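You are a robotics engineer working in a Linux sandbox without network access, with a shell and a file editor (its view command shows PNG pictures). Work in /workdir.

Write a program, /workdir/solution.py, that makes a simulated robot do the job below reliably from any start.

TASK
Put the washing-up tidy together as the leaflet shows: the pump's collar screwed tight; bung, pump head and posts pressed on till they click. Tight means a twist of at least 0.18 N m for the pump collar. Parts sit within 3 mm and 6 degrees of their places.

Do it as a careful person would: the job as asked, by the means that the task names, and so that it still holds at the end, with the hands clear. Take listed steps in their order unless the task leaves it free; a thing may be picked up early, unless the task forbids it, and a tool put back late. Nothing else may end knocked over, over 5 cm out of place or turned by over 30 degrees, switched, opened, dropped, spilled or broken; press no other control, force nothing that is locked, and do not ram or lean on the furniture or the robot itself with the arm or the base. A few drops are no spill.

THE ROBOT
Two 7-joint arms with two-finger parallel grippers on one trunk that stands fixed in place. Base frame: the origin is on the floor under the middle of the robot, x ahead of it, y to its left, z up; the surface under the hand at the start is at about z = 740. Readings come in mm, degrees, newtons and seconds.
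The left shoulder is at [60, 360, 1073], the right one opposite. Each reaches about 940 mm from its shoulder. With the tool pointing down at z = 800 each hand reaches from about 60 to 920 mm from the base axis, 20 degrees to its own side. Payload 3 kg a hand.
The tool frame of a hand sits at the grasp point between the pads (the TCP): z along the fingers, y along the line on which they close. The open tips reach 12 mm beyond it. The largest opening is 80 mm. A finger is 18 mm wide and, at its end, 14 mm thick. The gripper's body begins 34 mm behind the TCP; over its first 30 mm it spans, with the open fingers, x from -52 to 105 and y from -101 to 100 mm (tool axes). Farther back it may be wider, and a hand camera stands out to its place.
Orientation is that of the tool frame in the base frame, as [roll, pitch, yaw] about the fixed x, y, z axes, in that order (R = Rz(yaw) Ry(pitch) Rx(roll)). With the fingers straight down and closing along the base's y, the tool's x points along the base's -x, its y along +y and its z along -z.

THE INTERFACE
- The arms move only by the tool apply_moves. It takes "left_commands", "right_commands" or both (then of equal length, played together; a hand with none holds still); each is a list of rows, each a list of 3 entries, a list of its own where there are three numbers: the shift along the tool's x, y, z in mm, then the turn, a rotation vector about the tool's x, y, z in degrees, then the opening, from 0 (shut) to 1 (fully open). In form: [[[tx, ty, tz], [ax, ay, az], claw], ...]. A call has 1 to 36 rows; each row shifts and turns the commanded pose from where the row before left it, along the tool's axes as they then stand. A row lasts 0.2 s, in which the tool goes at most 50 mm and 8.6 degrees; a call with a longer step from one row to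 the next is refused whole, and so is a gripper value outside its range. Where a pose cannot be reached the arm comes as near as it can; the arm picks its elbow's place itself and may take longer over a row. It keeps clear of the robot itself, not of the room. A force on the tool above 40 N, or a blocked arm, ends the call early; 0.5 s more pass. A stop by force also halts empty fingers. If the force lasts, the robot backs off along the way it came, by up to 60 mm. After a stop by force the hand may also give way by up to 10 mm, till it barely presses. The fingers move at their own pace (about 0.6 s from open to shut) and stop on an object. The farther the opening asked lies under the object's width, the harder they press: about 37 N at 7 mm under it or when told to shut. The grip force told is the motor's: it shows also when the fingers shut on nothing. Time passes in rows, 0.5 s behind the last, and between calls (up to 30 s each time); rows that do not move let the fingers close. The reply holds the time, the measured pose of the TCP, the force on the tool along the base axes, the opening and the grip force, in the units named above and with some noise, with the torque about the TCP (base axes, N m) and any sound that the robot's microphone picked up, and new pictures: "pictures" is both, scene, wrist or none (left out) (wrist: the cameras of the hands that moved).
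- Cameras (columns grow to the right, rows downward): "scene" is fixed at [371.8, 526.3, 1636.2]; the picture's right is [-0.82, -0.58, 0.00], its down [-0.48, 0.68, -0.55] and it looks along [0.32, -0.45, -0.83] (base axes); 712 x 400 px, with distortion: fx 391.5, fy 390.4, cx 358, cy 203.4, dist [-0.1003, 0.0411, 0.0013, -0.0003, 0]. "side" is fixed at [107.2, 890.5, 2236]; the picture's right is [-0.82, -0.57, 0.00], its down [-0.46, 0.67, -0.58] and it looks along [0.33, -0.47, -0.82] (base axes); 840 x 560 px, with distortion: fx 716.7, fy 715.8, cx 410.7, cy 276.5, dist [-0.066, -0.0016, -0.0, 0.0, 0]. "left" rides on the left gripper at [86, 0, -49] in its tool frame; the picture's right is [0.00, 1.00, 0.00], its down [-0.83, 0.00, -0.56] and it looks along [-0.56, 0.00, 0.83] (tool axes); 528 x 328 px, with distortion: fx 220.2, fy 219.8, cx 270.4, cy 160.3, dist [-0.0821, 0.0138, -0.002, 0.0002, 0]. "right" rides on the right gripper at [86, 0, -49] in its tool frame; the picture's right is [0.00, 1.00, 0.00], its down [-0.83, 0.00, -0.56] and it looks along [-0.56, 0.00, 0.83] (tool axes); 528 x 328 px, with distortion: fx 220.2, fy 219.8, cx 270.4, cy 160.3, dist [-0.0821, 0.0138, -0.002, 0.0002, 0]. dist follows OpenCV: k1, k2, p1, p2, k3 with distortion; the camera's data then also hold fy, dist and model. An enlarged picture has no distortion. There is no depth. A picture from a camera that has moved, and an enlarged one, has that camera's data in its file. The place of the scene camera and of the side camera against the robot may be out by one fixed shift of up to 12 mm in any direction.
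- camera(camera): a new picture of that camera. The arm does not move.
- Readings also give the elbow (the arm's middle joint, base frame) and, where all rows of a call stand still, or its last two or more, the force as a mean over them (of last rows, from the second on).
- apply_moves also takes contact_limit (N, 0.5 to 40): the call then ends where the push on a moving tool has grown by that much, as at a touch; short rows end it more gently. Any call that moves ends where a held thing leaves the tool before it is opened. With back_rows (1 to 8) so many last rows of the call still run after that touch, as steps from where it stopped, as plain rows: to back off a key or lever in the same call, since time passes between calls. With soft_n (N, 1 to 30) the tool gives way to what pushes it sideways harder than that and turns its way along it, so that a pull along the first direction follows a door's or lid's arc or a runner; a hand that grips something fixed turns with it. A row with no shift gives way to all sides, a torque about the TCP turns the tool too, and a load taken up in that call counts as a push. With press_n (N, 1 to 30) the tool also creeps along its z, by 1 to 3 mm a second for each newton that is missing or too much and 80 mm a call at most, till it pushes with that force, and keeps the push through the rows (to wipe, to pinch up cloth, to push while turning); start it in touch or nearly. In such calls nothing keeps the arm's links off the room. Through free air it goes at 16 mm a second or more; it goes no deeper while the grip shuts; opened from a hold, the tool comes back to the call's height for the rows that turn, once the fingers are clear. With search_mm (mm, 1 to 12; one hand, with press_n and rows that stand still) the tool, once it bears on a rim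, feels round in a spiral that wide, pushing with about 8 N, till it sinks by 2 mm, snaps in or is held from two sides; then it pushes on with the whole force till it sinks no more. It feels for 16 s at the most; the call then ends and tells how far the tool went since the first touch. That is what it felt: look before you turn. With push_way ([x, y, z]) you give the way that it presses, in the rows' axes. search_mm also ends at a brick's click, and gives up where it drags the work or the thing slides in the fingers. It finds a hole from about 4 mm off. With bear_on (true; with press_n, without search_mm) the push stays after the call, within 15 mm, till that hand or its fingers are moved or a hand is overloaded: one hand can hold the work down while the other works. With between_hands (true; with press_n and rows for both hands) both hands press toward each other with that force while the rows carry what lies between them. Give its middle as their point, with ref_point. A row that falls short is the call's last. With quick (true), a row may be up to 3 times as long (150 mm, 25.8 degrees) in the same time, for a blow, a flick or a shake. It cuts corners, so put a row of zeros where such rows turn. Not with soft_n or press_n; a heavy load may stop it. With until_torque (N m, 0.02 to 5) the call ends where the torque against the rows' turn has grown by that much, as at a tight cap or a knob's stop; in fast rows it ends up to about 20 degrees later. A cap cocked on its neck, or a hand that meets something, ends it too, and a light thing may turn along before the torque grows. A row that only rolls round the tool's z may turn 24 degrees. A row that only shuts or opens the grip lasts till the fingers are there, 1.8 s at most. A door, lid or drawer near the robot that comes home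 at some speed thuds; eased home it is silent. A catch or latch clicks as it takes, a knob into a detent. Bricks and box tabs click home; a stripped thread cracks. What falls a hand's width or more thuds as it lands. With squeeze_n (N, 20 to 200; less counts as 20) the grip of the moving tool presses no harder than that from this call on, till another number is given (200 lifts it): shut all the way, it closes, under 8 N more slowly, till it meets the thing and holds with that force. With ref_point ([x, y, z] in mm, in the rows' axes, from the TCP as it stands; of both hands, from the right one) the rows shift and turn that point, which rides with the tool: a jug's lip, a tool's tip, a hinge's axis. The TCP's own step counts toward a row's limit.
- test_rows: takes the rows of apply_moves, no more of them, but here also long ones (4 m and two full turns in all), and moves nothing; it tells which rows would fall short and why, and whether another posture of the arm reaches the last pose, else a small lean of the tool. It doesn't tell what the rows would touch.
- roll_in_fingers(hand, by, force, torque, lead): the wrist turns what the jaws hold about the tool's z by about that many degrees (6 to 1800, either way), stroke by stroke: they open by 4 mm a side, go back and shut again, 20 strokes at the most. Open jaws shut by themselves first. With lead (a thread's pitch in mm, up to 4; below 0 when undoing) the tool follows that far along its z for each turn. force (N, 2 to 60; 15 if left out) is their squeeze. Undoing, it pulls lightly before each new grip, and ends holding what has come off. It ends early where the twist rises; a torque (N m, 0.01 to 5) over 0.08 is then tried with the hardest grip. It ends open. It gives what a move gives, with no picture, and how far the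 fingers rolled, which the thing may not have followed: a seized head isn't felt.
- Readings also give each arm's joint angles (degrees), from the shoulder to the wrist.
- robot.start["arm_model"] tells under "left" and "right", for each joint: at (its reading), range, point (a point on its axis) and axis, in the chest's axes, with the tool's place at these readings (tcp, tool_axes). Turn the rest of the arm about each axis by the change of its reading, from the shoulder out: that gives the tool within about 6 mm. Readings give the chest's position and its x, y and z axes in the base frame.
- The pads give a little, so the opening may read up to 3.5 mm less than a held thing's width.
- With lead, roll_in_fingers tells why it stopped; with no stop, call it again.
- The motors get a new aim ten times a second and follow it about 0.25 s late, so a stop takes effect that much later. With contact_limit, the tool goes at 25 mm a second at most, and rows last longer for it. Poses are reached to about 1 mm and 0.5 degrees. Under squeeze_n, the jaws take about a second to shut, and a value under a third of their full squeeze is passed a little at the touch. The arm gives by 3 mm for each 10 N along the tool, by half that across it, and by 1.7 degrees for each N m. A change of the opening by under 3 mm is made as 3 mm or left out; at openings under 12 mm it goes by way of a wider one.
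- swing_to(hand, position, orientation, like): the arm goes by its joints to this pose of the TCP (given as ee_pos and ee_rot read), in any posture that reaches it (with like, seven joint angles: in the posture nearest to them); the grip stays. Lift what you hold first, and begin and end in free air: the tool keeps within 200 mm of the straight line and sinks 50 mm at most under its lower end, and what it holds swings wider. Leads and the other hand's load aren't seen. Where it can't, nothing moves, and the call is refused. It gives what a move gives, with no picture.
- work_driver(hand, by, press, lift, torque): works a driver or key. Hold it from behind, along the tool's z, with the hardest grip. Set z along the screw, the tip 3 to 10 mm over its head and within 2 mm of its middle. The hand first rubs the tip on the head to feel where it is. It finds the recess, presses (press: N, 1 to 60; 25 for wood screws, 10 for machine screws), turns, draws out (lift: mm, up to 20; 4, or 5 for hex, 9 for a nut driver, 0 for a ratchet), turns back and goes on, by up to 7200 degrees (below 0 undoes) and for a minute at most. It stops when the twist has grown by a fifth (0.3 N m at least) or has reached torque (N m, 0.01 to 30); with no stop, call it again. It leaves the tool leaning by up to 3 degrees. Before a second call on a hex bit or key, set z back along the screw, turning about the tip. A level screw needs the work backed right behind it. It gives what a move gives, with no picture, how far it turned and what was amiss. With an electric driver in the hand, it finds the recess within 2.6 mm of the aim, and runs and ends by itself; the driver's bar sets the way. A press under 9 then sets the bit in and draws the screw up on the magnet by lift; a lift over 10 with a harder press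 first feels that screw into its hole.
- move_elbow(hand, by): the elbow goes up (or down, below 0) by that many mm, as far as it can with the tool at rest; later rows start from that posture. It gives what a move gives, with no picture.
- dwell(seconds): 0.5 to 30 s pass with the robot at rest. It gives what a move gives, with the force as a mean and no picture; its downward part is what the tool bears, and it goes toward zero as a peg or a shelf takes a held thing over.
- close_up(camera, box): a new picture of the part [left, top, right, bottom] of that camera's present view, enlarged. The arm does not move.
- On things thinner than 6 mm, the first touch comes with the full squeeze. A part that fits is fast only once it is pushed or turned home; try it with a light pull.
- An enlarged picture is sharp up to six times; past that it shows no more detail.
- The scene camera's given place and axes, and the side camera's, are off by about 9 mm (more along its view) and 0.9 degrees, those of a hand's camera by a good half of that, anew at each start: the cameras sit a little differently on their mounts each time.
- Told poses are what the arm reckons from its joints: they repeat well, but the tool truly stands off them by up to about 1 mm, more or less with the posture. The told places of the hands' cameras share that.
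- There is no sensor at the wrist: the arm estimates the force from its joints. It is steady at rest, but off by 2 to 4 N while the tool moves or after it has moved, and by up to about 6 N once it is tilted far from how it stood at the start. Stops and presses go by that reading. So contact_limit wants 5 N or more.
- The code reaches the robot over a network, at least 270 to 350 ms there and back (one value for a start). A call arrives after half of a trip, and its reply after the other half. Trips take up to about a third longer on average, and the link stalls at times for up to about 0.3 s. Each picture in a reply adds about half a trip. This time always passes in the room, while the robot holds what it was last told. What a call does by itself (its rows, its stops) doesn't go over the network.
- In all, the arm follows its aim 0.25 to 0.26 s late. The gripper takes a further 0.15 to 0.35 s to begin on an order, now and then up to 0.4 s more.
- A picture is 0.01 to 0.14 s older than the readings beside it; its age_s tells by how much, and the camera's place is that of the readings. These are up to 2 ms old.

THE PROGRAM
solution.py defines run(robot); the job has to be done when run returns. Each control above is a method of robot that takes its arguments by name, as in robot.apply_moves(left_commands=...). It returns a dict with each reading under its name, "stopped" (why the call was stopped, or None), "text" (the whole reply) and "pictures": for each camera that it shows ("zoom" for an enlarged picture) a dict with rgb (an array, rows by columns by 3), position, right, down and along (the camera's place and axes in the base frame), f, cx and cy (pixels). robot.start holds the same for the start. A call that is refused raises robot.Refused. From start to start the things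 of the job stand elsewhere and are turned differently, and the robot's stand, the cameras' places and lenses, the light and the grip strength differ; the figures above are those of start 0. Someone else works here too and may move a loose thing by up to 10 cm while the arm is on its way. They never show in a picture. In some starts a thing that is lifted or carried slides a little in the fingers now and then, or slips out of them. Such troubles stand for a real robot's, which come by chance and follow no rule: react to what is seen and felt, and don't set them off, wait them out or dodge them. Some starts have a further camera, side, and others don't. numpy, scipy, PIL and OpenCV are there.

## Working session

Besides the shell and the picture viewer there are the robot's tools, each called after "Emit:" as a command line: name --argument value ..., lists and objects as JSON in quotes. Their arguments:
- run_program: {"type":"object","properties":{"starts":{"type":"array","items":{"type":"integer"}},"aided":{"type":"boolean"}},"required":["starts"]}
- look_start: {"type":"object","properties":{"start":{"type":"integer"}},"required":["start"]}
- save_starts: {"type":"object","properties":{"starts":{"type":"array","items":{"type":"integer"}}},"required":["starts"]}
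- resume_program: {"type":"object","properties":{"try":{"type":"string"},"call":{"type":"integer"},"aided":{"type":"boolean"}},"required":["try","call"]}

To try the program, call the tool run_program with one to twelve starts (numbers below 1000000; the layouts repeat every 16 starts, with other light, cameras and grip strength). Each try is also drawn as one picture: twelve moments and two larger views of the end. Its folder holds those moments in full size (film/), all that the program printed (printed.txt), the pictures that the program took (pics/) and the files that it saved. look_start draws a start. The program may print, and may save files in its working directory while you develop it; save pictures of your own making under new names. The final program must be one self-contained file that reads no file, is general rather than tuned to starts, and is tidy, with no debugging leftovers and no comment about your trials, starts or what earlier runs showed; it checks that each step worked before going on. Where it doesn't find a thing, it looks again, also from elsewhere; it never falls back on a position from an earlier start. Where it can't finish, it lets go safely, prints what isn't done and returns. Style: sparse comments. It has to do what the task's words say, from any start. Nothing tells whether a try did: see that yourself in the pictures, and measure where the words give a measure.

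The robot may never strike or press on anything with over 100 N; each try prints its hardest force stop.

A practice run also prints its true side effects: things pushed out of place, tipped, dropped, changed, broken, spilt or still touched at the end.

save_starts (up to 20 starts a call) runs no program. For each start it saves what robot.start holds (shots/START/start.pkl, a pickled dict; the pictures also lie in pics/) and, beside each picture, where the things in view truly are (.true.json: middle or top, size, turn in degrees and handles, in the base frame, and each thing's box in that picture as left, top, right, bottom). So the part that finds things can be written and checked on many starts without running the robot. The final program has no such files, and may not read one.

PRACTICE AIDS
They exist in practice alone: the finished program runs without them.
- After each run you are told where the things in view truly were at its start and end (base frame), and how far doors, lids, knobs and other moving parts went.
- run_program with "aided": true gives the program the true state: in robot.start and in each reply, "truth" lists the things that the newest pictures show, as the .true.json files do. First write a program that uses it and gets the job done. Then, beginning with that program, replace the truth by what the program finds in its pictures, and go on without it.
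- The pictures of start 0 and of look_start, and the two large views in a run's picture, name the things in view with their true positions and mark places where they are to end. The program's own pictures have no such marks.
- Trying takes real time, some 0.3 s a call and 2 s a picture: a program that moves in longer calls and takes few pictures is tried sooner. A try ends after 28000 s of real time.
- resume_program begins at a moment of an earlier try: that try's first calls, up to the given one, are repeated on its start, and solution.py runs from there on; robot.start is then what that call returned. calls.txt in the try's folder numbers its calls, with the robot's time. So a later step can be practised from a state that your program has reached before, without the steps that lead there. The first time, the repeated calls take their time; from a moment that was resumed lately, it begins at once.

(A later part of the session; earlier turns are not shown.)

```bash
cd /workdir; cat src/b_models.py; cat src/d_find.py
```

```text
# ---------------------------------------------------------------- the kit and the hand

def walls(x, y, thick, z, frame=np.eye(4)):
    return ([Box((-x, x), (s * (y - thick), s * y), z, frame=frame) for s in (1, -1)]
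            + [Box((s * (x - thick), s * x), (-y, y), z, frame=frame) for s in (1, -1)])


def socket(x, y, top, mouth):
    return Lathe([(8.85, FLOOR), (8.85, top), (mouth, top), (4.3, top - 1.3), (4.3, FLOOR)], shift(x, y))


def channel(x, side):
    at = shift(x, ROW)
    cheeks = [Box((s * 2.55, s * 5.25), (side * 25.1, side * 34.3), (FLOOR, 36.6), frame=at) for s in (1, -1)]
    return cheeks + [Box((-5.25, 5.25), (side * 31.7, side * 34.3), (FLOOR, 36.6), frame=at)]


def tray(x, y, *fixtures):
    return Shape(Box((-x, x), (-y, y), (0, 5)), *walls(x, y, 3, (4, 8.5)), *fixtures)


FLOOR, ROW, WELL, SLOT, RING, BOSS = 13.0, -12.0, -88.0, 25.0, 88.0, (105.0, 42.0)

BASE = Shape(
    Box((-127, 127), (-58.6, 58.6), (0, FLOOR), 1.5), *walls(128.95, 58.95, 2.7, (FLOOR - 1, 18)),
    *walls(31.45, 31.45, 2.7, (FLOOR, 34.4), shift(WELL, ROW)),
    *[solid for x in (-SLOT, SLOT) for side in (1, -1) for solid in channel(x, side)],
    socket(-BOSS[0], BOSS[1], 26.5, 4.6), socket(*BOSS, 26.5, 4.6), socket(0, ROW, 20.7, 5.3),
    Lathe([(29.9, FLOOR), (29.9, 23.9), (26.65, 23.9), (26.65, FLOOR)], shift(RING, ROW)))
FLASK = Shape(
    Box((-28.1, 28.1), (-28.1, 28.1), (0, 83), 5.8), Lathe([(13.8, 83), (13.8, 95.8), (8.7, 95.8), (8.7, 83)]),
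    *[Box((-18, 18), (28.05, 28.15), (35.5, 65.6), frame=turn("z", a)) for a in (0, 90, 180, 270)])
BUNG = Shape(Lathe([(0, 0), (3, 0), (4, 1), (4, 7), (9, 7), (9, 10), (7, 10), (7, 24.6), (6, 25.9), (0, 25.9)]))
TUBE = Shape(Lathe([(0, 0), (2.9, 0), (2.9, 45.5), (7.8, 53), (7.8, 82), (13.55, 82), (13.55, 85.1), (7.5, 85.1),
                    (7.5, 105), (6.45, 106), (4, 106), (4, 118.7), (2.8, 120), (0, 120)]))
COLLAR = Shape(Lathe([(14.5, 15), (14.5, 0), (18, 0), (18, 16.9), (17, 18), (8.1, 18), (8.1, 15), (14.5, 15)]))
HEAD = Shape(
    Lathe([(0, 13), (4.3, 13), (4.3, 0), (8.7, 0), (8.7, 16.3), (12.9, 16.3), (12.9, 26), (10.9, 28), (0, 28)]),
    rod(3.4, 10, 29.3, shift(z=22) @ turn("x", 90)), rod(3.4, 1, 9.5, shift(0, -29.3, 22) @ turn("x", 128)))
CUP = Shape(Lathe([(0, 0), (26, 0), (26, 77.7), (23, 77.7), (23, 3), (0, 3)]))
DIVIDER = Shape(Box((-6, 6), (-31, 31), (52, 64), 4), Box((-1.9, 1.9), (-31.1, 31.1), (0, 53)))
POST = Shape(Lathe([(0, 0), (2.5, 0), (4, 1.5), (4, 12), (6.45, 12), (6.45, 148.4), (4, 148.4), (4, 161.3), (2.3, 163),
                    (0, 163)]))
BAR = Shape(Box((-118, 118), (-9, 9), (0, 12)),
            *[Lathe([(4.8, 12.02), (4.8, -0.02)], shift(s * BOSS[0])) for s in (1, -1)])
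# Where the trays' holders keep the parts that cannot stand alone.
HOLDERS = {"pump tray": {"tube": [shift(50, 76, 9)]},
           "rail tray": {"post": [shift(x, 95, 5) for x in (30, 85)], "divider": [shift(x, -15, 5) for x in (-40, 40)]}}
PUMP_TRAY = tray(105, 115, Lathe([(12.4, 5), (12.4, 91), (8.5, 91), (8.5, 5)], shift(50, 76)),
                 Lathe([(7.5, 5), (7.5, 13), (4.5, 13), (4.5, 5)], shift(69, -28)), rod(3.8, 5, 15, shift(5, -38)))
RAIL_TRAY = tray(127.5, 125, *[rod(8.5, 5, 19, shift(x, 95)) for x in (30, 85)],
                 *[Box((x - 5.5, x + 5.5), (y - 5, y + 5), (5, 17)) for x in (-40, 40) for y in (-45, 15)],
                 *[Box((x - 4, x + 4), (-115, -85), (5, 12)) for x in (-62, 62)])
LEAFLET = Shape(Box((-210, 210), (0, 3), (0, 297), frame=shift(0, -96, 1) @ turn("x", -27)))
WALL = Shape(Box((-900, 900), (98, 99), (0, 400)))

DOWN = turn("y", 180)
MOUNT = shift(86, 0, -49) @ turn("y", -34.2) @ turn("z", 90)
PALM = Shape(Box((-23, 23), (-103, 103), (-112, -34), 5), Box((-53, -22), (-16, 16), (-84, -42)),
             Box((75, 114), (-16, 16), (-89, -47)), Box((20, 80), (-9, 9), (-104, -68)),
             rod(46, -260, -105), Box((-22, 22), (-92, 92), (-170, -112)))
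FOREARM = Shape(rod(72, -72, 260))


@functools.lru_cache(None)
def fingers(opening):
    y = opening / 2
    return Shape(*[Box((-half, half), (s * (y + inner), s * (y + outer)), z) for s in (1, -1)
                   for half, inner, outer, z in ((9.3, 0, 14.5, (-9, 12.3)), (10, 9, 20, (-17, -8)),
                                                 (10.5, 13, 25, (-26, -16)), (11, 10, 28, (-36, -25)))])


def reach_past(pitch):
    """How far the fingertips reach past the TCP along a line at this angle to the fingers."""
    return 12.3 * abs(np.cos(np.radians(pitch))) + 9.3 * abs(np.sin(np.radians(pitch)))


def holds(width, height, pitches, sink=99, at=np.eye(4), cost=0.0):
    """Tool poses that close along y on the z axis at a height, with the fingertips at most sink past that axis."""
    found = []
    for pitch in {sign * p for p in pitches for sign in (1, -1)}:
        back = max(0, reach_past(90 - pitch) - sink) * np.sign(pitch)
        found.append((at @ shift(-back, 0, height) @ turn("y", -pitch) @ DOWN, width, cost))
    return found


def resting(shape, R):
    """A shape's pose when it lies turned by R with its middle over the origin."""
    x, y, _ = apply(R, shape.middle)
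    return shift(-x, -y, -apply(R, shape.corners)[:, 2].min()) @ R


def pinches(shape, R):
    """Holds from every side on a small thing that lies turned by R."""
    found, rest = [], resting(shape, R)
    for yaw, pitch in itertools.product(range(0, 360, 15), (0, 22, -22, 42)):
        across = apply(turn("z", -yaw) @ rest, shape.corners)[:, 1]
        at = turn("z", yaw) @ shift(0, (across.max() + across.min()) / 2, 2.2 + reach_past(pitch))
        found.append((inv(rest) @ at @ turn("y", pitch) @ DOWN, np.ptp(across), 1 + abs(np.sin(np.radians(2 * yaw)))))
    return found


class Kind:
    """A sort of thing: how it looks, which turns leave it the same, how it may lie and where it can be held."""

    def __init__(self, name, shape, colour, vivid, fold, lies=(), grips=(), guesses=4, laid=None):
        self.name, self.shape, self.colour, self.vivid, self.fold = name, shape, colour, vivid, fold
        self.twins = np.array([turn("z", 360 * k / fold) for k in range(fold)])
        self.rests = [resting(shape, R) for R in (np.eye(4), *lies)]
        self.laid = self.rests if laid is None else [resting(shape, R) for R in laid]
        self.grips, self.guesses = grips, guesses
        self.thinnest = min((width for _, width, _ in grips), default=0)

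    def yaws(self, rest):
        span = 360 / self.fold if abs(self.rests[rest][2, 2]) > 0.99 else 360
        radius = np.hypot(*apply(self.rests[rest], self.shape.corners)[:, :2].T).max()
        return spread(np.radians(span) * max(radius, 22), 11) * span

    def at_rest(self, T):
        return any(abs(angle(T[:3, 2], UP) - angle(rest[:3, 2], UP)) < 1.5 for rest in self.rests)

    def nearest(self, goal, T):
        """The goal, turned about its z as near to T as the symmetry allows."""
        yaw = heading((inv(goal) @ T)[:, 0])
        return goal @ turn("z", yaw if self.fold == ROUND else yaw - wrap(yaw, 360 / self.fold))


ROUND = 24
OVER, ACROSS = turn("x", 180), turn("z", 90)
STEEP, SLANT, SIDE, UNDER = (0, 10, 20, 30), (45,), (60, 75, 90), (120, 135, 160, 180)
KINDS = {kind.name: kind for kind in (
    Kind("base", BASE, "green", 1.0, 1, grips=[
        *[grip for yaw in (0, 180) for x in (-SLOT, SLOT)
          for grip in holds(68.6, 33, (0,), at=shift(x, ROW) @ turn("z", yaw))
          + holds(68.6, 35, (10, 20), at=shift(x, ROW) @ turn("z", yaw))],
        *[grip for yaw in (0, 180) for grip in holds(63, 33, (0, 15), at=shift(WELL, ROW) @ turn("z", yaw), cost=4)]]),
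    Kind("leaflet", LEAFLET, "white", 1.0, 1),
    Kind("pump tray", PUMP_TRAY, "tan", 0.4, 1, guesses=3),
    Kind("rail tray", RAIL_TRAY, "tan", 0.4, 1, guesses=3),
    Kind("flask", FLASK, "amber", 1.0, 4, [turn("x", 90)],
         holds(56, 72, STEEP) + holds(56, 68, (40, 50), 5) + holds(56, 72, (45, 55), 0, cost=3) + holds(56, 45, (90,))
         + [grip for yaw in range(0, 90, 10) for pitch in (25, 40, 50, 60)
            for grip in holds(27.6, 85.5 + reach_past(pitch), (pitch,), at=turn("z", yaw), cost=3)]),
    Kind("cup", CUP, "white", 0.6, ROUND, [turn("x", 90), OVER],
         holds(52, 62, STEEP + SLANT) + holds(52, 39, (90,)) + holds(52, 13, UNDER)),
    Kind("divider", DIVIDER, "white", 0.6, 2, [turn("y", 86)],
         [grip for y in (0, -18, 18) for grip in holds(11.5, 59, STEEP + SLANT, at=shift(y=y) @ ACROSS, cost=abs(y) / 9)]
         + holds(62, 55, STEEP + (38,), cost=1)
         + holds(62, 56, (47,), 4.5, cost=3) + holds(62, 45, (86,), 3.5, cost=3), laid=[turn("y", 86)]),
    Kind("tube", TUBE, "white", 0.6, ROUND, [turn("x", 83)],
         holds(14.6, 100, (0, 10)) + holds(14.6, 102, (20, 30) + SLANT) + holds(15.6, 68, (83,), 9),
         laid=[turn("x", 83)]),
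    Kind("collar", COLLAR, "gold", 1.0, ROUND, [turn("x", 90), OVER],
         holds(36, 18.5, STEEP) + holds(36, 13, SLANT, cost=2) + holds(36, 17.5, SLANT) + holds(36, 9, (90,))
         + holds(36, 1, (135, 180))),
    Kind("head", HEAD, "black", 1.0, 1, [OVER, *[turn("y", s * 80) @ turn("z", s * 20) for s in (1, -1)]],
         [grip for yaw in (-30, -15, 0, 15, 30) for side in (90, 270)
          for grip in holds(26, 23, STEEP + SLANT, at=turn("z", side + yaw), cost=abs(yaw) / 20)
          + holds(18, 0, (135, 180), at=turn("z", side + yaw))]),
    Kind("bung", BUNG, "red", 1.0, ROUND, [turn("x", 96.5), OVER],
         holds(14, 24, (0, 10)) + holds(14, 26, (20, 30)) + holds(14, 24.5, (48,), 5.5)
         + holds(18, 5, (135, 180), 7, cost=3) + pinches(BUNG, turn("x", 96.5)),
         guesses=6, laid=[turn("x", 96.5), turn("x", 118)]),
    Kind("post", POST, "steel", 0.2, ROUND, [turn("x", 90)],
         holds(13, 139, STEEP) + holds(13, 135, SLANT, 5) + holds(13, 82, (90,), 5),
         guesses=10, laid=[turn("x", 90)]),
    Kind("bar", BAR, "bamboo", 0.3, 2, [turn("x", 90)],
         [grip for x in (0, -30, 30, -60, 60, -85, 85) for z in (9, 13.7, 16.5)
          for grip in holds(18, z, (0, 10, 20, 35), at=shift(x), cost=abs(x) / 10 + z / 8)]
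         + [grip for side in (90, -90) for grip in holds(12, 0, (0,), at=shift(z=6) @ turn("x", side) @ shift(z=5))],
         guesses=10))}
TRAYS, PARTS = list(KINDS.values())[2:4], list(KINDS.values())[4:]


# ---------------------------------------------------------------- finding things without a guess

def learn_wood(views):
    """Sets a camera's table tone to the commonest woody one on the table's plane."""
    grid, tones = np.mgrid[380:860:6, -480:480:6, TABLE:TABLE + 1].reshape(3, -1).T, []
    for view in views:
        uv = view.project(grid)
        u, v = uv[view.inside(uv)].astype(int).T
        tones.append(tone(view.image[v, u]))
    tones = np.vstack(tones)
    wood = np.array([0.28, 0.44])
    for width in (2, 1.5, 1, 1, 1, 1):
        near = (np.abs(tones[:, :2] - wood) < width * np.array([0.05, 0.08])).all(1)
        wood = np.median(tones[near, :2], axis=0)
    views[0].lens.wood = np.float32([*wood, np.median(tones[near, 2])])


class Scan:
    """The evidence of several views, gathered in level layers over a patch of the table."""
    CELL, LAYER, BORDER = 3.0, 10.0, 85

    def __init__(self, views, low, high, clutter=()):
        self.views, self.low = views, np.array(low, float)
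        self.size = ((np.array(high) - low) / self.CELL).astype(int)
        self.evidence = functools.lru_cache(5)(lambda cue: [view.evidence(cue, clutter) for view in views])
        self.layers = {}

    def layer(self, cue, level):
        if (cue, level) not in self.layers:
            self.layers[cue, level] = self.gather(cue, level)
        return self.layers[cue, level]

    def gather(self, cue, level):
        total = 0
        for view, evidence in zip(self.views, self.evidence(cue)):
            lens = np.array([[view.f, 0, view.centre[0]], [0, view.f, view.centre[1]], [0, 0, 1]])
            plane = (inv(view.camera) @ shift(*self.low, TABLE + level * self.LAYER))[:3, [1, 0, 3]]
            total += cv2.warpPerspective(evidence, lens @ plane * [self.CELL, self.CELL, 1], self.size[::-1],
                                         flags=cv2.INTER_LINEAR | cv2.WARP_INVERSE_MAP)
        total = np.pad(total, self.BORDER)
        return total if cue == "seen" else total / np.maximum(self.layer("seen", level), 1.3)

    @staticmethod
    @functools.lru_cache(None)
    def template(kind, rest):
        """Sample points of a resting thing: on its edges, with their tangents, and in and around its body."""
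        T, rng = kind.rests[rest], np.random.default_rng(0)
        eyes = apply(inv(T), [(0, 0, 900), (-400, 0, 700), (200, 350, 700), (200, -350, 700)])
        points, tangents = map(np.vstack, zip(*[kind.shape.edges(eye, 2.0) for eye in eyes]))
        some = rng.choice(len(points), 110)
        skin = kind.shape.skin(max(2, kind.shape.reach // 20))
        skin = skin[~kind.shape.hides(eyes[0], skin, 4)]
        around = skin[rng.choice(len(skin), 3000)] + unit(rng.normal(size=(3000, 3)) * [1, 1, 0]) @ T[:3, :3] * 11
        around = around[kind.shape.distance(around) > 6][:40]
        return (apply(T, points[some]), tangents[some] @ T[:3, :3].T,
                apply(T, skin[rng.choice(len(skin), 40)]), apply(T, around))

    def score(self, kind, rest, yaw):
        points, tangents, body, around = self.template(kind, rest)
        twice, upright = 2 * (np.arctan2(tangents[:, 1], tangents[:, 0]) + np.radians(yaw)), abs(tangents[:, 2]) > 0.8
        total = np.zeros(self.size, np.float32)
        for cue, at, weights in (("cos", points, np.cos(twice) * ~upright), ("sin", points, np.sin(twice) * ~upright),
                                 ("upright", points, upright * 1.0), (kind.colour, body, np.full(len(body), kind.vivid)),
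                                 (kind.colour, around, np.full(len(around), -kind.vivid))):
            cells = apply(turn("z", yaw), at + 3 * UP) / [self.CELL, self.CELL, self.LAYER]
            for (i, j, level), weight in zip(np.round(cells).astype(int) + [self.BORDER, self.BORDER, 0], weights):
                if abs(weight) > 0.15:
                    patch = self.layer(cue, level)[i:i + self.size[0], j:j + self.size[1]]
                    cv2.scaleAdd(patch, weight / len(at), total, total)
        return total

    def guesses(self, kind, rests):
        """Likely poses of a kind of thing, the best first."""
        found, kept = [], []
        for rest in rests:
            for yaw in kind.yaws(rest):
                score = self.score(kind, rest, yaw)
                peaks = np.argwhere(score == cv2.dilate(score, np.ones((7, 7))))
                found += [(score[i, j], rest, yaw, self.low + self.CELL * np.array([i, j]))
                          for i, j in peaks[np.argsort(-score[tuple(peaks.T)])[:40]]]
        for _, rest, yaw, place in sorted(found, key=lambda guess: -guess[0]):
            if not any(rest == r and abs(wrap(yaw - y)) < 35 and np.linalg.norm(place - p) < 0.25 * kind.shape.reach
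                       for r, y, p in kept):
                kept.append((rest, yaw, place))
                yield shift(*place, TABLE + 3) @ turn("z", yaw) @ kind.rests[rest]

    def places(self, cells):
        return self.low + self.CELL * (np.array(cells) - self.BORDER)

    def table(self):
        """The lines that bound the table, as rows of an outward normal and an offset."""
        wood = cv2.morphologyEx(np.uint8(self.layer("wood", 0) > 0.35), cv2.MORPH_OPEN, np.ones((9, 9)))
        return ConvexHull(self.places(np.argwhere(wood))).equations

    def leaflet(self):
        """The leaflet faces the robot: a band of paper with bare table before it and at both its ends."""
        paper, wood = self.layer("white", 0), self.layer("wood", 0)
        ends = cv2.blur(wood, (12, 8))
        bare = np.roll(cv2.blur(wood, (136, 6)), 4, 0) + 0.4 * sum(np.roll(ends, (-4, s), (0, 1)) for s in (78, -78))
        score = np.roll(cv2.blur(paper, (136, 12)), -7, 0) * bare
        return shift(*self.places(np.unravel_index(score.argmax(), score.shape)) + [96, 0], TABLE) @ turn("z", -90)


def showing(views, shape, T, most=5):
    """The views that show most of a thing."""
    points = apply(T, shape.corners)[::1 + len(shape.corners) // 40]
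    shown = []
    for view in views:
        uv = view.project(points)
        u, v = uv[view.inside(uv)].astype(int).T
        size = view.f / np.linalg.norm(points.mean(0) - view.camera[:3, 3])
        shown.append(view.unscreened[v, u].sum() / len(points) * size ** 0.5)
    return [views[i] for i in np.argsort(shown)[::-1][:most] if shown[i] > 0.25 * max(shown)]


def likeness(views, kind, T, others, riders=()):
    """The shares of a thing's edges, with those of what rides on it, and of its colour that the views bear out."""
    whole = kind.shape.carrying(riders)
    matches = np.array([view.match(whole, T, others, 2 * (len(views) > 1)) for view in views]).reshape(-1, 2)
    others = [*others, *((shape, T @ local) for shape, local in riders)]
    skin, tints = apply(T, kind.shape.skin(max(2, kind.shape.reach // 8))), []
    for view in views:
        uv = view.project(skin)
        shown = np.flatnonzero(view.inside(uv))
        u, v = np.round(uv[shown[~view.hidden(skin[shown], others)]]).astype(int).T
        tints.extend(tinted(tone(view.image[v, u]) - view.lens.wood, kind.colour))
    return matches[:, 0] @ matches[:, 1] / (matches[:, 1].sum() + 5), sum(tints) / (len(tints) + 5)


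class Thing:
    """A thing on the table, or one that is fitted and so moves with the base."""

    def __init__(self, kind, T):
        self.kind, self.local, self.base = kind, T, None

    @property
    def pose(self):
        return self.local if self.base is None else self.base.pose @ self.local

    @pose.setter
    def pose(self, T):
        self.local = T if self.base is None else inv(self.base.pose) @ T

    def attach(self, base):
        T, self.base = self.pose, base
        self.pose = T

    @property
    def middle(self):
        return apply(self.pose, self.kind.shape.middle)


class Bench:
    """What is known to be on the table."""

    def __init__(self):
        self.things, self.sides = [], None

    @property
    def level(self):
        """The table's height; until the table has been surveyed, one that is over any part."""
        return TABLE + 175 * (self.sides is None)

    def named(self, *names):
        return [thing for thing in self.things if thing.kind.name in names]

    def solids(self, but=None):
        return [(thing.kind.shape, thing.pose) for thing in self.things
                if but is None or but not in (thing, thing.base)]

    def riders(self, base):
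        return [(thing.kind.shape, thing.local) for thing in self.things if base and thing.base is base]

    def clutter(self):
        """The leaflet and the rims and fixtures of the trays, whose edges can be taken for a part's."""
        return [apply(thing.pose, hull) for thing in self.named("leaflet", "pump tray", "rail tray", "base")
                for hull in thing.kind.shape.hulls[thing.kind.name != "leaflet":]]

    def cloud(self, but=None):
        points = [apply(T, shape.skin(10 if shape is LEAFLET else 4)) for shape, T in self.solids(but)]
        points += [apply(leaflet.pose, WALL.skin(20)) for leaflet in self.named("leaflet")]
        points = np.vstack(points + [np.zeros((0, 3))])
        return points[points[:, 2] > TABLE + 3]

    def ground(self, points, inset=0.0, but=None):
        """The height of the table, a tray's floor or the base's floor under the points."""
        height = np.full(np.shape(points)[:-1], self.level)
        for thing in self.named("pump tray", "rail tray", "base"):
            half = thing.kind.shape.solids[0].half
            within = (np.abs(apply(inv(thing.pose), points)[..., :2]) < half[:2] - inset).all(-1)
            height = np.where(within & (thing is not but), np.maximum(height, TABLE + 2 * half[2]), height)
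        return height

    def margin(self, points):
        """How far points lie inside the table's edges."""
        return -(points[..., :2] @ self.sides[:, :2].T + self.sides[:, 2]).max(-1)

    def vacant(self, kind, T, but):
        """Whether a thing could be there: on the table, not on the leaflet, and not where another part stands."""
        skin, middle = apply(T, kind.shape.skin(max(4, kind.shape.reach // 8))), apply(T, kind.shape.middle)
        if self.sides is not None and self.margin(middle) < 5:
            return False
        for thing in self.things:
            if thing.kind.name == "leaflet":
                x, y, _ = apply(inv(thing.pose), middle)
                if y > 98 or (abs(x) < 215 and y > -115):
                    return False
            elif (thing is not but and thing.kind not in TRAYS and kind not in TRAYS
                  and np.linalg.norm(thing.middle - middle) < thing.kind.shape.reach + kind.shape.reach
                  and (thing.kind.shape.distance(apply(inv(thing.pose), skin)) < 2).mean() > 0.45):
                return False
        return True

    def refit(self, views, kind, T, reach, but=None, settle=False):
        """Fits a thing about a guess; returns the pose and the shares of edges and colour that are borne out.

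        With settle, its height is unknown at first, and it is then put on what lies under it."""
        others, riders, upright = self.solids(but), self.riders(but), abs(T[2, 2]) > 0.9
        shape, slab = kind.shape.carrying(riders), kind in TRAYS or kind.name == "base"
        rise, lean = (0.3, 0.2) if kind.at_rest(T) else (2, 6)
        if settle:
            rise, lean = 7, 5 if kind.name == "bar" or not upright else lean
        yaw = 0.1 if kind.fold == ROUND and upright else min(20, 60 * reach / kind.shape.reach)
        T = fit(views, shape, T, [reach, reach, rise, lean, lean, yaw], others)
        corners = apply(T, kind.shape.corners)
        above = (corners[:, 2] - (TABLE if slab else self.ground(corners, 4))).min()
        if settle and (above < 2.5 or slab):
            T = shift(z=-above) @ T
            T = polish(views, shape, T, shift(*apply(T, shape.middle)), T, np.array([2, 2, 0.01, 0.01, 0.01, 2]), others)
        if slab:
            T = flat(T)
        elif kind.fold == ROUND and not upright:
            T = T @ turn("z", heading(T[:3, :3].T @ np.cross(UP, T[:3, 2])))
        return T, *likeness(views, kind, T, others, riders)

    def search(self, scan, kind, rests, but=None):
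        """The worth and the pose of the guess that the scan's views bear out best; the pose may be None."""
        def tried(T, reach):
            T, edges, colour = self.refit(showing(scan.views, kind.shape, T), kind, T, reach, but, settle=True)
            return (edges + 0.5 * min(colour, 0.6)) * (colour > 0.25 and self.vacant(kind, T, but)), edges, T

        slab = kind in TRAYS or kind.name == "base"
        guesses = (T if slab else shift(z=self.ground(apply(T, kind.shape.middle)) - TABLE - 3) @ T
                   for T in scan.guesses(kind, rests))
        guesses = itertools.chain([tray.pose @ T for tray in self.named(*HOLDERS) if 0 in rests
                                   for T in HOLDERS[tray.kind.name].get(kind.name, [])], guesses)
        guesses = (T for T in guesses if self.vacant(kind, T, but) and showing(scan.views, kind.shape, T))
        found = [tried(T, 10) for T in itertools.islice(guesses, kind.guesses * len(rests))]
        found += [tried(T, 6) for _, _, T in sorted(found, key=lambda one: -one[0])[:3]]
        least = 0.3 if kind in TRAYS or self.sides is None else 0.48
        return max([(worth, T) for worth, edges, T in found if worth and edges > least],
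                   key=lambda one: one[0], default=(0, None))
```

```bash
cd /workdir; cat src/a_geom.py; cat debug.py; cat s.sh build.sh r.sh
```

```text
"""Assembles the washing-up tidy. Lengths are mm, angles degrees, poses 4x4 matrices."""
import collections
import contextlib
import copy
import functools
import itertools

import cv2
import numpy as np
from scipy.ndimage import maximum_filter1d
from scipy.optimize import least_squares
from scipy.spatial import ConvexHull, cKDTree
from scipy.spatial.transform import Rotation

UP = np.array([0.0, 0.0, 1.0])
TABLE = 740.0


# ---------------------------------------------------------------- poses

def shift(x=0.0, y=0.0, z=0.0):
    T = np.eye(4)
    T[:3, 3] = x, y, z
    return T


def turn(axis, angle):
    i, j = {"x": (1, 2), "y": (2, 0), "z": (0, 1)}[axis]
    c, s = np.cos(np.radians(angle)), np.sin(np.radians(angle))
    T = np.eye(4)
    T[i, i], T[i, j], T[j, i], T[j, j] = c, -s, s, c
    return T


def pose(R, p):
    T = np.eye(4)
    T[:3, :3], T[:3, 3] = R, p
    return T


def inv(T):
    return pose(T[:3, :3].T, -T[:3, :3].T @ T[:3, 3])


def apply(T, points):
    return np.asarray(points, float) @ T[:3, :3].T + T[:3, 3]


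def rotation(vector):
    return Rotation.from_rotvec(vector, degrees=True).as_matrix()


def rotvec(R):
    return Rotation.from_matrix(R[:3, :3]).as_rotvec(degrees=True)


def step(d):
    return pose(rotation(d[3:]), d[:3])


def unstep(T):
    return np.r_[T[:3, 3], rotvec(T)]


def unit(v):
    return v / np.maximum(np.linalg.norm(v, axis=-1, keepdims=True), 1e-9)


def angle(a, b):
    return float(np.degrees(np.arccos(np.clip(unit(a) @ unit(b), -1, 1))))


def aligning(a, b):
    """The least rotation that takes direction a to b."""
    axis = np.cross(a, b)
    if np.linalg.norm(axis) < 1e-9:
        axis = np.cross(a, [0.6, 0.8, 0.01])
    return rotation(unit(axis) * angle(a, b))


def heading(v):
    return float(np.degrees(np.arctan2(v[1], v[0])))


def wrap(a, period=360):
    return (a + period / 2) % period - period / 2


def flat(T):
    return shift(*T[:2, 3], TABLE) @ turn("z", heading(T[:, 0]))


def gap(A, B):
    d = unstep(inv(A) @ B)
    return np.linalg.norm(d[:3]), np.linalg.norm(d[3:])


# ---------------------------------------------------------------- solids

def spread(length, pitch):
    n = max(1, int(round(length / pitch)))
    return (np.arange(n) + 0.5) / n


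class Box:
    def __init__(self, x, y, z, radius=0.0, frame=np.eye(4)):
        limits = np.array([x, y, z], float)
        self.frame = frame @ shift(*limits.mean(1))
        self.half = np.abs(limits[:, 1] - limits[:, 0]) / 2
        self.radius = radius
        self.length = 8 * self.half.sum()

    def edges(self, eye, pitch):
        core = self.half - self.radius
        points, tangents = [], []
        for k in range(3):
            i, j = (k + 1) % 3, (k + 2) % 3
            along = (spread(2 * core[k], pitch) * 2 - 1) * core[k]
            for a, b in itertools.product((-1, 1), repeat=2):
                corner = np.array([a * core[i], b * core[j]])
                offsets = [np.zeros(2)]
                if self.radius:
                    v = eye[[i, j]] - corner
                    half = np.arccos(min(1, self.radius / np.linalg.norm(v)))
                    limbs = np.arctan2(v[1], v[0]) + np.array([-half, half])
                    offsets = [n for n in np.c_[np.cos(limbs), np.sin(limbs)] if n[0] * a > 0 and n[1] * b > 0]
                for n in offsets:
                    p = np.zeros((len(along), 3))
                    p[:, k], p[:, [i, j]] = along, corner + n * self.radius
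                    points.append(p)
                    tangents.append(np.tile(np.eye(3)[k], (len(p), 1)))
        return np.vstack(points + [np.zeros((0, 3))]), np.vstack(tangents + [np.zeros((0, 3))])

    def hit(self, eye, rays):
        rays, best = np.where(np.abs(rays) < 1e-9, 1e-9, rays), np.inf
        for inset in [*(1 - np.eye(3)), 0.45] if self.radius > 2 else [0.45]:
            half = np.maximum(self.half - 0.05 - inset * self.radius, 0.01)
            a, b = (-half - eye) / rays, (half - eye) / rays
            near, far = np.minimum(a, b).max(1), np.maximum(a, b).min(1)
            best = np.minimum(best, np.where((near < far) & (near > 0), near, np.inf))
        return best

    def distance(self, p):
        q = np.abs(p) - self.half + self.radius
        return np.linalg.norm(np.maximum(q, 0), axis=-1) + np.minimum(q.max(-1), 0) - self.radius

    def hulls(self):
        return [np.array(list(itertools.product((-1, 1), repeat=3))) * (self.half - 0.3 * self.radius)]

    def skin(self, pitch):
        axes = [np.linspace(-h, h, int(2 * h / pitch) + 2) for h in self.half - 0.25 * self.radius]
        p = np.stack(np.meshgrid(*axes), -1).reshape(-1, 3)
        return p[(np.abs(p) > self.half - 0.25 * self.radius - 1e-6).any(1)]


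class Lathe:
    """A solid turned about z from a profile of (radius, z) corners."""

    def __init__(self, profile, frame=np.eye(4)):
        self.frame = frame
        self.profile = np.array(profile, float)
        self.sides = np.c_[self.profile[:-1], self.profile[1:]]
        self.half = np.array([self.profile[:, 0].max()] * 2 + [np.abs(self.profile[:, 1]).max()])
        self.length = 2 * np.pi * self.profile[:, 0].sum() + 2 * np.abs(np.diff(self.profile[:, 1])).sum()
        self.drums = [(max(r0, r1), min(z0, z1), max(z0, z1)) for r0, z0, r1, z1 in self.sides if z1 > z0]

    @staticmethod
    def ring(r, z, a):
        return np.c_[r * np.cos(a), r * np.sin(a), np.broadcast_to(z, np.broadcast(r, z, a).shape)]

    def edges(self, eye, pitch):
        points, tangents = [], []
        for r, z in self.profile:
            if r > 0:
                a = spread(max(2 * np.pi * r, 12 * pitch), pitch) * 2 * np.pi
                points.append(self.ring(r, z, a))
                tangents.append(self.ring(1, 0, a + np.pi / 2))
        for r0, z0, r1, z1 in self.sides:
            if z1 - z0 > 1.2:
                c = (r0 + (eye[2] - z0) * (r1 - r0) / (z1 - z0)) / max(np.hypot(*eye[:2]), 1e-6)
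                if abs(c) < 1:
                    s = spread(z1 - z0, pitch * 0.7)
                    for a in np.arctan2(eye[1], eye[0]) + np.array([-1, 1]) * np.arccos(c):
                        points.append(self.ring(r0 + s * (r1 - r0), z0 + s * (z1 - z0), a))
                        tangents.append(np.tile(unit(self.ring(r1 - r0, z1 - z0, a)), (len(s), 1)))
        return np.vstack(points), np.vstack(tangents)

    def hit(self, eye, rays):
        best = np.full(len(rays), np.inf)
        dz = np.where(np.abs(rays[:, 2]) < 1e-9, 1e-9, rays[:, 2])
        dd, ed, ee = (rays[:, :2] ** 2).sum(1), rays[:, :2] @ eye[:2], eye[:2] @ eye[:2]
        for r0, z0, r1, z1 in self.sides:
            if abs(z1 - z0) < 1e-6:
                t = (z0 - eye[2]) / dz
                rr = ee + 2 * t * ed + t * t * dd
                found = [(t, (rr >= min(r0, r1) ** 2) & (rr <= max(r0, r1) ** 2))]
            else:
                slope = (r1 - r0) / (z1 - z0)
                r = r0 + slope * (eye[2] - z0) - 0.02 * np.sign(z1 - z0)
                a, b, c = dd - (slope * dz) ** 2 + 1e-12, ed - r * slope * dz, ee - r * r
                root = np.sqrt(np.maximum(b * b - a * c, 0))
                found = [(t, (root > 0) & ((eye[2] + t * dz - z0) * (eye[2] + t * dz - z1) <= 0))
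                         for t in ((-b - root) / a, (-b + root) / a)]
            for t, on in found:
                best = np.where(on & (t > 0) & (t < best), t, best)
        return best

    def distance(self, p):
        radial, best = np.hypot(p[..., 0], p[..., 1]), np.full(p.shape[:-1], np.inf)
        for r, z0, z1 in self.drums:
            a, b = radial - r, np.maximum(z0 - p[..., 2], p[..., 2] - z1)
            best = np.minimum(best, np.hypot(np.maximum(a, 0), np.maximum(b, 0)) + np.minimum(np.maximum(a, b), 0))
        return best

    def hulls(self):
        a = np.arange(16) * np.pi / 8
        return [np.r_[self.ring(r0, z0, a), self.ring(r1, z1, a)] for r0, z0, r1, z1 in self.sides if z1 > z0]

    def skin(self, pitch):
        points = []
        for r0, z0, r1, z1 in self.sides:
            for s in np.linspace(0, 1, int(np.hypot(r1 - r0, z1 - z0) / pitch) + 2)[:-1]:
                r = r0 + s * (r1 - r0)
                a = spread(2 * np.pi * r, min(pitch, r + 0.1)) * 2 * np.pi
                points.append(self.ring(r, z0 + s * (z1 - z0), a))
        return np.vstack(points)


def rod(radius, z0, z1, frame=np.eye(4)):
    return Lathe([(0, z0), (radius, z0), (radius, z1), (0, z1)], frame)


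class Shape:
    def __init__(self, *solids):
        self.solids = solids
        self.backs = [inv(s.frame) for s in solids]
        self.hulls = [apply(s.frame, h) for s in solids for h in s.hulls()]
        self.corners = np.vstack(self.hulls)
        self.middle = (self.corners.min(0) + self.corners.max(0)) / 2
        self.reach = np.linalg.norm(self.corners - self.middle, axis=1).max()
        self.length = sum(s.length for s in solids)
        self.skins = {}

    def carrying(self, riders):
        """One shape made of this one and of others at poses in its frame."""
        solids = list(self.solids)
        for shape, T in riders:
            for solid in shape.solids:
                solids.append(copy.copy(solid))
                solids[-1].frame = T @ solid.frame
        return Shape(*solids) if riders else self

    def skin(self, pitch):
        if pitch not in self.skins:
            p = np.vstack([apply(s.frame, s.skin(pitch)) for s in self.solids])
            self.skins[pitch] = p[np.unique(np.round(p / (0.5 * pitch)), axis=0, return_index=True)[1]]
        return self.skins[pitch]

    def distance(self, points):
        return np.min([s.distance(apply(b, points)) for s, b in zip(self.solids, self.backs)], axis=0)

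    def hides(self, eye, points, slack=0.4):
        length = np.linalg.norm(points - eye, axis=1)
        rays = (points - eye) / length[:, None]
        hidden = np.zeros(len(points), bool)
        for solid, back in zip(self.solids, self.backs):
            e, r = apply(back, eye), rays @ back[:3, :3].T
            near = np.flatnonzero(~hidden & (e @ e - (r @ e) ** 2 < solid.half @ solid.half))
            if len(near):
                hidden[near] = solid.hit(e, r[near]) < length[near] - slack
        return hidden

    def edges(self, eye, pitch):
        """Points and tangents of the creases and outlines that are seen from the eye."""
        points, tangents = [], []
        for solid, back in zip(self.solids, self.backs):
            p, t = solid.edges(apply(back, eye), pitch)
            points.append(apply(solid.frame, p))
            tangents.append(t @ solid.frame[:3, :3].T)
        points, tangents = np.vstack(points), np.vstack(tangents)
        seen = ~self.hides(eye, points)
        return points[seen], tangents[seen]


# ---- development hooks
import pickle, time, traceback
np.set_printoptions(suppress=True, precision=1, linewidth=220)
LOG = open("log.txt", "w", buffering=1)
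NM={'tidy base':'base','square soap flask':'flask','pump tube':'tube','sponge divider':'divider','brush holder':'cup','bamboo bar':'bar','pump collar':'collar','pump head':'head','drain bung':'bung','rail post':'post','pump insert':'pump tray','rail insert':'rail tray','tidy leaflet':'leaflet'}
D = dict(n=0, depth=0, truth=[], clock=0, views=0, job=None)
def log(*a): print("%4d %4.0f %s" % (D["n"], D["clock"], "  " * D["depth"]) + " ".join(str(x) for x in a), file=LOG)
def show(x):
    if isinstance(x, np.ndarray) and x.shape == (4, 4): return "<%.1f %.1f %.1f t%.1f y%.1f>" % (*x[:3, 3], min(angle(x[:3, 2], UP), angle(x[:3, 2], -UP)), heading(x[:, 0]))
    if isinstance(x, Thing): return x.kind.name + show(x.pose)
    if isinstance(x, (Arm, Kind, Seat)): return x.name
    if isinstance(x, Move): return "Move(%.1f %s w%.0f %s -> %s)" % (x.cost, x.arm.name, x.width, show(x.take), show(x.put))
    if isinstance(x, View): return "v%d" % x.n
    if isinstance(x, (float, np.floating)): return "%.2f" % x
    if isinstance(x, (tuple, list)): return "(" + " ".join(show(y) for y in x[:4]) + ")"
    if isinstance(x, np.ndarray): return str(x) if x.size < 7 else "arr"
    return str(x) if isinstance(x, (int, str, bool, np.bool_, type(None))) else "."
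def err(kind, T):
    m = apply(T, kind.shape.middle); c = [np.array(t["centre"]) - m for t in D["truth"] if NM.get(t["name"]) == kind.name]
    ts = [t for t in D["truth"] if NM.get(t["name"]) == kind.name]
    if not c: return ""
    k = int(np.argmin(np.linalg.norm(c, axis=1)))
    return "truth-est %s tilt %s dyaw %.1f" % (c[k], ts[k]["tilt"], wrap(ts[k]["yaw"] - heading(T[:, 0]), 360 / kind.fold))
class Spy:
    def __init__(s, robot): s.r, s.start, s.Refused = robot, robot.start, robot.Refused
    def __getattr__(s, name):
        def call(**kw):
            r = getattr(s.r, name)(**kw); D["n"] += 1; D["clock"] = r.get("clock", D["clock"])
            if r.get("truth"): D["truth"] = r["truth"]
            h = "left" if "left_commands" in kw or kw.get("hand") == "left" else "right"
            if name == "swing_to": log("swing", D.get("j" + h), r[h + "_joint angles"])
            if "left_elbow" in r:
                for a in ("left", "right"): D["j" + a] = r[a + "_joint angles"]
            if name == "test_rows":
                if "every row" not in r["text"]: log("test_rows", r["text"][:300].replace("\n", " "))
            elif name == "apply_moves" and D.get("screw") and r[h + "_gripper_force"] > 5: log("twist", r[h + "_wrist_torque"][2], r[h + "_ee_rot"][2], r[h + "_force"])
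            elif name != "close_up" and (r.get("stopped") or r.get("heard") or "contact_limit" in kw or name != "apply_moves"):
                log("~", name[:5], kw.get("contact_limit", ""), np.array(r[h + "_ee_pos"]), "F", r[h + "_force"], "T", r[h + "_wrist_torque"][2], "w", r[h + "_grip_width"], r.get("heard") or "", r.get("fingers rolled") or "", (r.get("stopped") or "")[:70])
            return r
        return call
def trace(cls, name, after=None, enter=True):
    f = getattr(cls, name)
    def g(self, *a, **k):
        t0 = time.process_time()
        if name in ("screw", "height"): D["screw"] = name == "screw"
        if enter: log(name, *[show(x) for x in a])
        D["depth"] += 1
        try: r = f(self, *a, **k)
        finally: D["depth"] -= 1
        dt = time.process_time() - t0
        if r is not None or after or not enter: log(name, "=", show(r), after(self, r, *a) if after else "", "[%.0fs]" % dt if dt > 2 else "")
        return r
    setattr(cls, name, g)
def draw(view, items, tag):
    im = cv2.resize(view.rgb[:, :, ::-1], None, fx=1.5, fy=1.5, interpolation=cv2.INTER_CUBIC)
    for sh, T in items:
        _, uv, _ = view.outline(sh, T, [i for i in items if i[1] is not T], 700)
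        for u in np.round((uv + .5) * 1.5 - .5).astype(int): im[u[1], u[0]] = (255, 0, 255)
    im = im[::-1, ::-1].copy(); cv2.putText(im, "v%d %s" % (view.n, tag), (3, 14), 0, .5, (0, 255, 255), 1)
    cv2.imwrite("v%03d.png" % view.n, im)
_vinit = View.__init__
def vinit(self, picture, lens, screens):
    _vinit(self, picture, lens, screens); D["views"] += 1; self.n = D["views"]; D["view"] = self
    job = D["job"]; arm = [a for a in job.arms if a.lens is lens][0]
    pickle.dump(dict(jpg=cv2.imencode(".png", self.rgb)[1], pic={k: v for k, v in picture.items() if k != "rgb"}, hand=arm.name, offset=lens.offset, wood=lens.wood, at=arm.at, width=arm.width,
                     load=arm.load and arm.load.kind.name, held=arm.held, things=[(t.kind.name, t.pose) for t in job.bench.things], truth=D["truth"]), VIEWS); VIEWS.flush()
VIEWS = open("views.pkl", "wb")
View.__init__ = vinit
def after_sight(job, r, view, thing, *a): draw(view, job.bench.solids(), "sight " + thing.kind.name); return show(thing) + " " + err(thing.kind, thing.pose)
def after_inspect(job, r, arm, *a):
    draw(r, job.bench.solids(), "held")
    return "%s held %s m %.2f %s" % (show(arm.load), unstep(inv(D["held"]) @ arm.held), r.match(arm.load.kind.shape, arm.load.pose, job.bench.solids(arm.load))[0], err(arm.load.kind, arm.load.pose))
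def after_height(job, r, index): thing = job.fitted[index]; draw(D["view"], job.bench.solids(), "height"); return show(thing) + " m %.2f " % D["view"].match(thing.kind.shape, thing.pose, job.bench.solids(thing))[0] + err(thing.kind, thing.pose)
def after_pick(job, r, thing, move): D["held"] = move.arm.held; return "w %.1f j %s" % (move.arm.width, np.round(move.arm.joints).astype(int))
def after_survey(job, r):
    return "\n" + "\n".join("            " + show(t) for t in job.bench.things) + "\n            " + " ".join(str(a.lens.offset) for a in job.arms)
trace(Job, "sight", after_sight, False); trace(Job, "inspect", after_inspect, False); trace(Job, "height", after_height, False); trace(Job, "pick", after_pick); trace(Job, "survey", after_survey)
for n in "fetch seek set_down insert press poke_home screw fit_part centre_base calibrate bring secure".split(): trace(Job, n)
trace(Job, "recalibrate", lambda job, r: " ".join(str(np.round(a.lens.offset, 2).tolist()) for a in job.arms) + err(job.base.kind, job.base.pose))
trace(Planner, "fitting", None, False); trace(Bench, "search", lambda b, r, scan, kind, *a: kind.name, False)
_refit = Bench.refit
def refit(self, views, kind, T, reach, but=None, **k):
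    r = _refit(self, views, kind, T, reach, but, **k)
    if not k: log("refit", kind.name, "%.2f/%.2f" % r[1:], "moved", unstep(inv(T) @ r[0]))
    return r
Bench.refit = refit
_tinit = Trouble.__init__
def tinit(self, text): Exception.__init__(self, text); log("TROUBLE", text)
Trouble.__init__ = tinit
def run(robot):
    D["job"] = job = Job(Spy(robot))
    try: job.run()
    except Exception: log(traceback.format_exc()); raise
    finally: log("cpu %.0f" % time.process_time())
#!/bin/bash
# brief summary of a run's logs
for d in /workdir/runs/$1*; do echo "== $(basename $d): $(tail -1 $d/printed.txt)"; grep -e TROUBLE -e Traceback -e thud -e crack -e 'left the tool' -e 'limit' -e ' cpu ' -e 'test_rows' -e 'sight = False' -e 'height = None' -e '0 None' $d/log.txt | sed 's/  */ /g' | cut -c1-${2:-150} | head -${3:-14}; echo "swings $(grep -c ' swing \[' $d/log.txt) pokes $(grep -c '~ apply 11' $d/log.txt) picks $(grep -c 'pick =' $d/log.txt)"; done
#!/bin/bash
cd /workdir
if [ "$1" = final ]; then cat src/[a-z]_*.py > solution.py; else cat src/[a-z]_*.py debug.py > solution.py; fi
python3 -m py_compile solution.py && wc -l solution.py; rm -rf __pycache__
#!/bin/bash
ulimit -v 1800000
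export OMP_NUM_THREADS=1 OPENBLAS_NUM_THREADS=1
exec timeout 500 python3 -u "$@"
```

```bash
cd /workdir; grep -n -A60 "fit_part 3" runs/022_start16/log.txt | sed 's/  */ /g' | cut -c1-230 | head -90
```

```text
147: 230 429 fit_part 3
148- 230 429 fetch collar
149- 230 429 fitting = (Move(0.8 left w36 <732.0 509.3 763.5 t0.0 y-157.5> -> <476.5 7.5 847.0 t0.0 y-104.7>) True) 
150- 230 429 pick collar<732.0 509.3 745.0 t0.0 y7.5> Move(0.8 left w36 <732.0 509.3 763.5 t0.0 y-157.5> -> <476.5 7.5 847.0 t0.0 y-104.7>)
151- 233 438 refit collar 0.92/0.74 moved [-1.3 0. -0. 0. -0. -0. ]
152- 233 438 sight = True collar<730.8 509.2 745.0 t0.0 y7.5> truth-est [ 0.2 -1.2 0. ] tilt 0 dyaw 7.5 
153- 235 443 ~ apply 9 [731. 508.3 791.5] F [-0.3, 0.6, 0.4] T 0.07 w 49.9 
154- 240 449 ~ apply 9 [730.3 509.6 763.5] F [0.3, 0.7, 0.7] T 0.18 w 49.9 
155- 242 453 pick = None w 34.9 j [ 22 58 -42 90 47 52 -15] 
156- 242 453 fetch = left [2s]
157- 242 453 insert left collar
158- 242 453 bring left (<476.5 7.5 847.0 t0.0 y-89.7>) 52
159- 244 462 bring = <476.5 7.5 847.0 t0.0 y-89.7> 
160- 245 462 inspect = v59 collar<475.7 7.4 897.7 t0.1 y-89.5> held [-0.1 -0.2 -0.2 0. -0. -0. ] m 0.85 truth-est [-0.7 -0.4 1.3] tilt 0 dyaw -7.5 
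161- 245 462 refit flask 0.93/0.46 moved [-0.4 0.2 -0. -0. 0. 0.2]
162- 245 462 sight = True flask<476.2 7.3 753.0 t0.1 y90.5> truth-est [-0.2 -1.2 -0.7] tilt 0 dyaw -0.5 
163- 247 466 ~ apply 8 [475.4 7.4 908.5] F [0.6, 0.0, 0.0] T 0.14 w 34.9 
164- 252 473 ~ apply 11 [476.9 7. 864.7] F [-2.5, 1.3, 6.0] T 0.22 w 34.9 
165- 252 473 insert = True 
166- 254 477 secure 3
167- 255 477 height = 7.95 collar<476.5 7.3 846.0 t0.1 y-89.4> m 0.94 truth-est [ 0.5 -1.3 1. ] tilt 0 dyaw 7.4 
168- 255 477 screw 3
169- 258 481 refit collar 0.89/0.59 moved [-0.1 -0. 0. 0. -0. -0. ]
170- 258 481 sight = True collar<476.5 7.4 846.0 t0.1 y-89.4> truth-est [ 0.5 -1.4 1. ] tilt 0 dyaw 7.4 
171- 264 518 ~ roll_ [476.3 7.2 862.1] F [-0.7, -0.5, 0.2] T 0.09 w 54.2 360.0 
172- 270 544 ~ roll_ [474.9 7.4 858.3] F [-0.6, -0.2, -1.1] T 0.13 w 54.2 360.0 
173- 276 576 ~ roll_ [475.7 7.9 855.1] F [-1.5, -0.2, -0.4] T 0.03 w 53.6 360.0 
174- 277 578 TROUBLE the left arm fell short of its aim
175: 277 578 fit_part 3
176- 277 578 secure 3
177- 278 578 height = -1.02 collar<475.8 7.1 837.0 t0.1 y-89.4> m 0.94 truth-est [ 0.2 -0.1 1. ] tilt 0 dyaw -1.6 
178- 278 578 screw 3
179- 278 578 TROUBLE no hand can reach the collar
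180: 278 578 fit_part 3
181- 278 578 secure 3
182- 279 578 height = -1.10 collar<475.8 7.2 836.9 t0.1 y-89.4> m 0.95 truth-est [ 0.3 -0.2 1.1] tilt 0 dyaw -1.6 
183- 279 578 screw 3
184- 279 578 TROUBLE no hand can reach the collar
185: 279 578 fit_part 3
186- 279 578 secure 3
187- 280 578 height = -1.10 collar<475.8 7.2 836.9 t0.1 y-89.4> m 0.95 truth-est [ 0.2 -0.2 1.1] tilt 0 dyaw -1.6 
188- 280 578 screw 3
189- 280 578 TROUBLE no hand can reach the collar
190: 280 578 fit_part 3
191- 280 578 secure 3
192- 281 578 height = -1.11 collar<475.8 7.2 836.9 t0.1 y-89.4> m 0.93 truth-est [ 0.2 -0.2 1.1] tilt 0 dyaw -1.6 
193- 281 578 screw 3
194- 281 578 TROUBLE no hand can reach the collar
195: 281 578 fit_part 3
196- 281 578 secure 3
197- 282 578 height = -1.09 collar<475.8 7.2 836.9 t0.1 y-89.4> m 0.93 truth-est [ 0.2 -0.2 1.1] tilt 0 dyaw -1.6 
198- 282 578 screw 3
199- 282 578 TROUBLE no hand can reach the collar
200: 282 578 fit_part 3
201- 282 578 secure 3
202- 283 578 height = -1.10 collar<475.8 7.2 836.9 t0.1 y-89.4> m 0.94 truth-est [ 0.2 -0.2 1.1] tilt 0 dyaw -1.6 
203- 283 578 screw 3
204- 283 578 TROUBLE no hand can reach the collar
205: 283 578 fit_part 3
206- 283 578 secure 3
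207- 284 578 height = -1.10 collar<475.8 7.2 836.9 t0.1 y-89.4> m 0.95 truth-est [ 0.2 -0.2 1.1] tilt 0 dyaw -1.6 
208- 284 578 screw 3
209- 284 578 TROUBLE no hand can reach the collar
210: 284 578 fit_part 3
211- 284 578 secure 3
212- 285 578 height = -1.11 collar<475.8 7.2 836.9 t0.1 y-89.4> m 0.95 truth-est [ 0.2 -0.2 1.1] tilt 0 dyaw -1.6 
213- 285 578 screw 3
214- 285 578 TROUBLE no hand can reach the collar
215: 285 578 fit_part 3
216- 285 578 secure 3
217- 286 578 height = -1.08 collar<475.8 7.2 836.9 t0.1 y-89.4> m 0.95 truth-est [ 0.2 -0.2 1.1] tilt 0 dyaw -1.6 
218- 286 578 screw 3
219- 286 578 TROUBLE no hand can reach the collar
220: 286 578 fit_part 3
221- 286 578 secure 3
222- 287 578 height = -1.11 collar<475.8 7.2 836.9 t0.1 y-89.4> m 0.93 truth-est [ 0.2 -0.2 1.1] tilt 0 dyaw -1.6 
223- 287 578 screw 3
224- 287 578 TROUBLE no hand can reach the collar
225: 287 578 fit_part 3
226- 287 578 secure 3
227- 288 578 height = -1.12 collar<475.8 7.2 836.9 t0.1 y-89.4> m 0.95 truth-est [ 0.2 -0.2 1.1] tilt 0 dyaw -1.6 
228- 288 578 screw 3
229- 288 578 TROUBLE no hand can reach the collar
230- 289 578 test_rows left hand would fall short: row 10, 11, 12, 13, 14, 15, 16, 17, 18, 19, 20, 21, 22, 23, 24, 25, 26, 27, 28, 29, 30, 31, 32 (row 10: joint 2, 7 at its end (1 is at the shoulder); short by 7.0 mm and 1.0 degre
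231- 289 578 TROUBLE the left arm cannot get to [ 470. 480. 1100.]
232- 289 578 cpu 92
```

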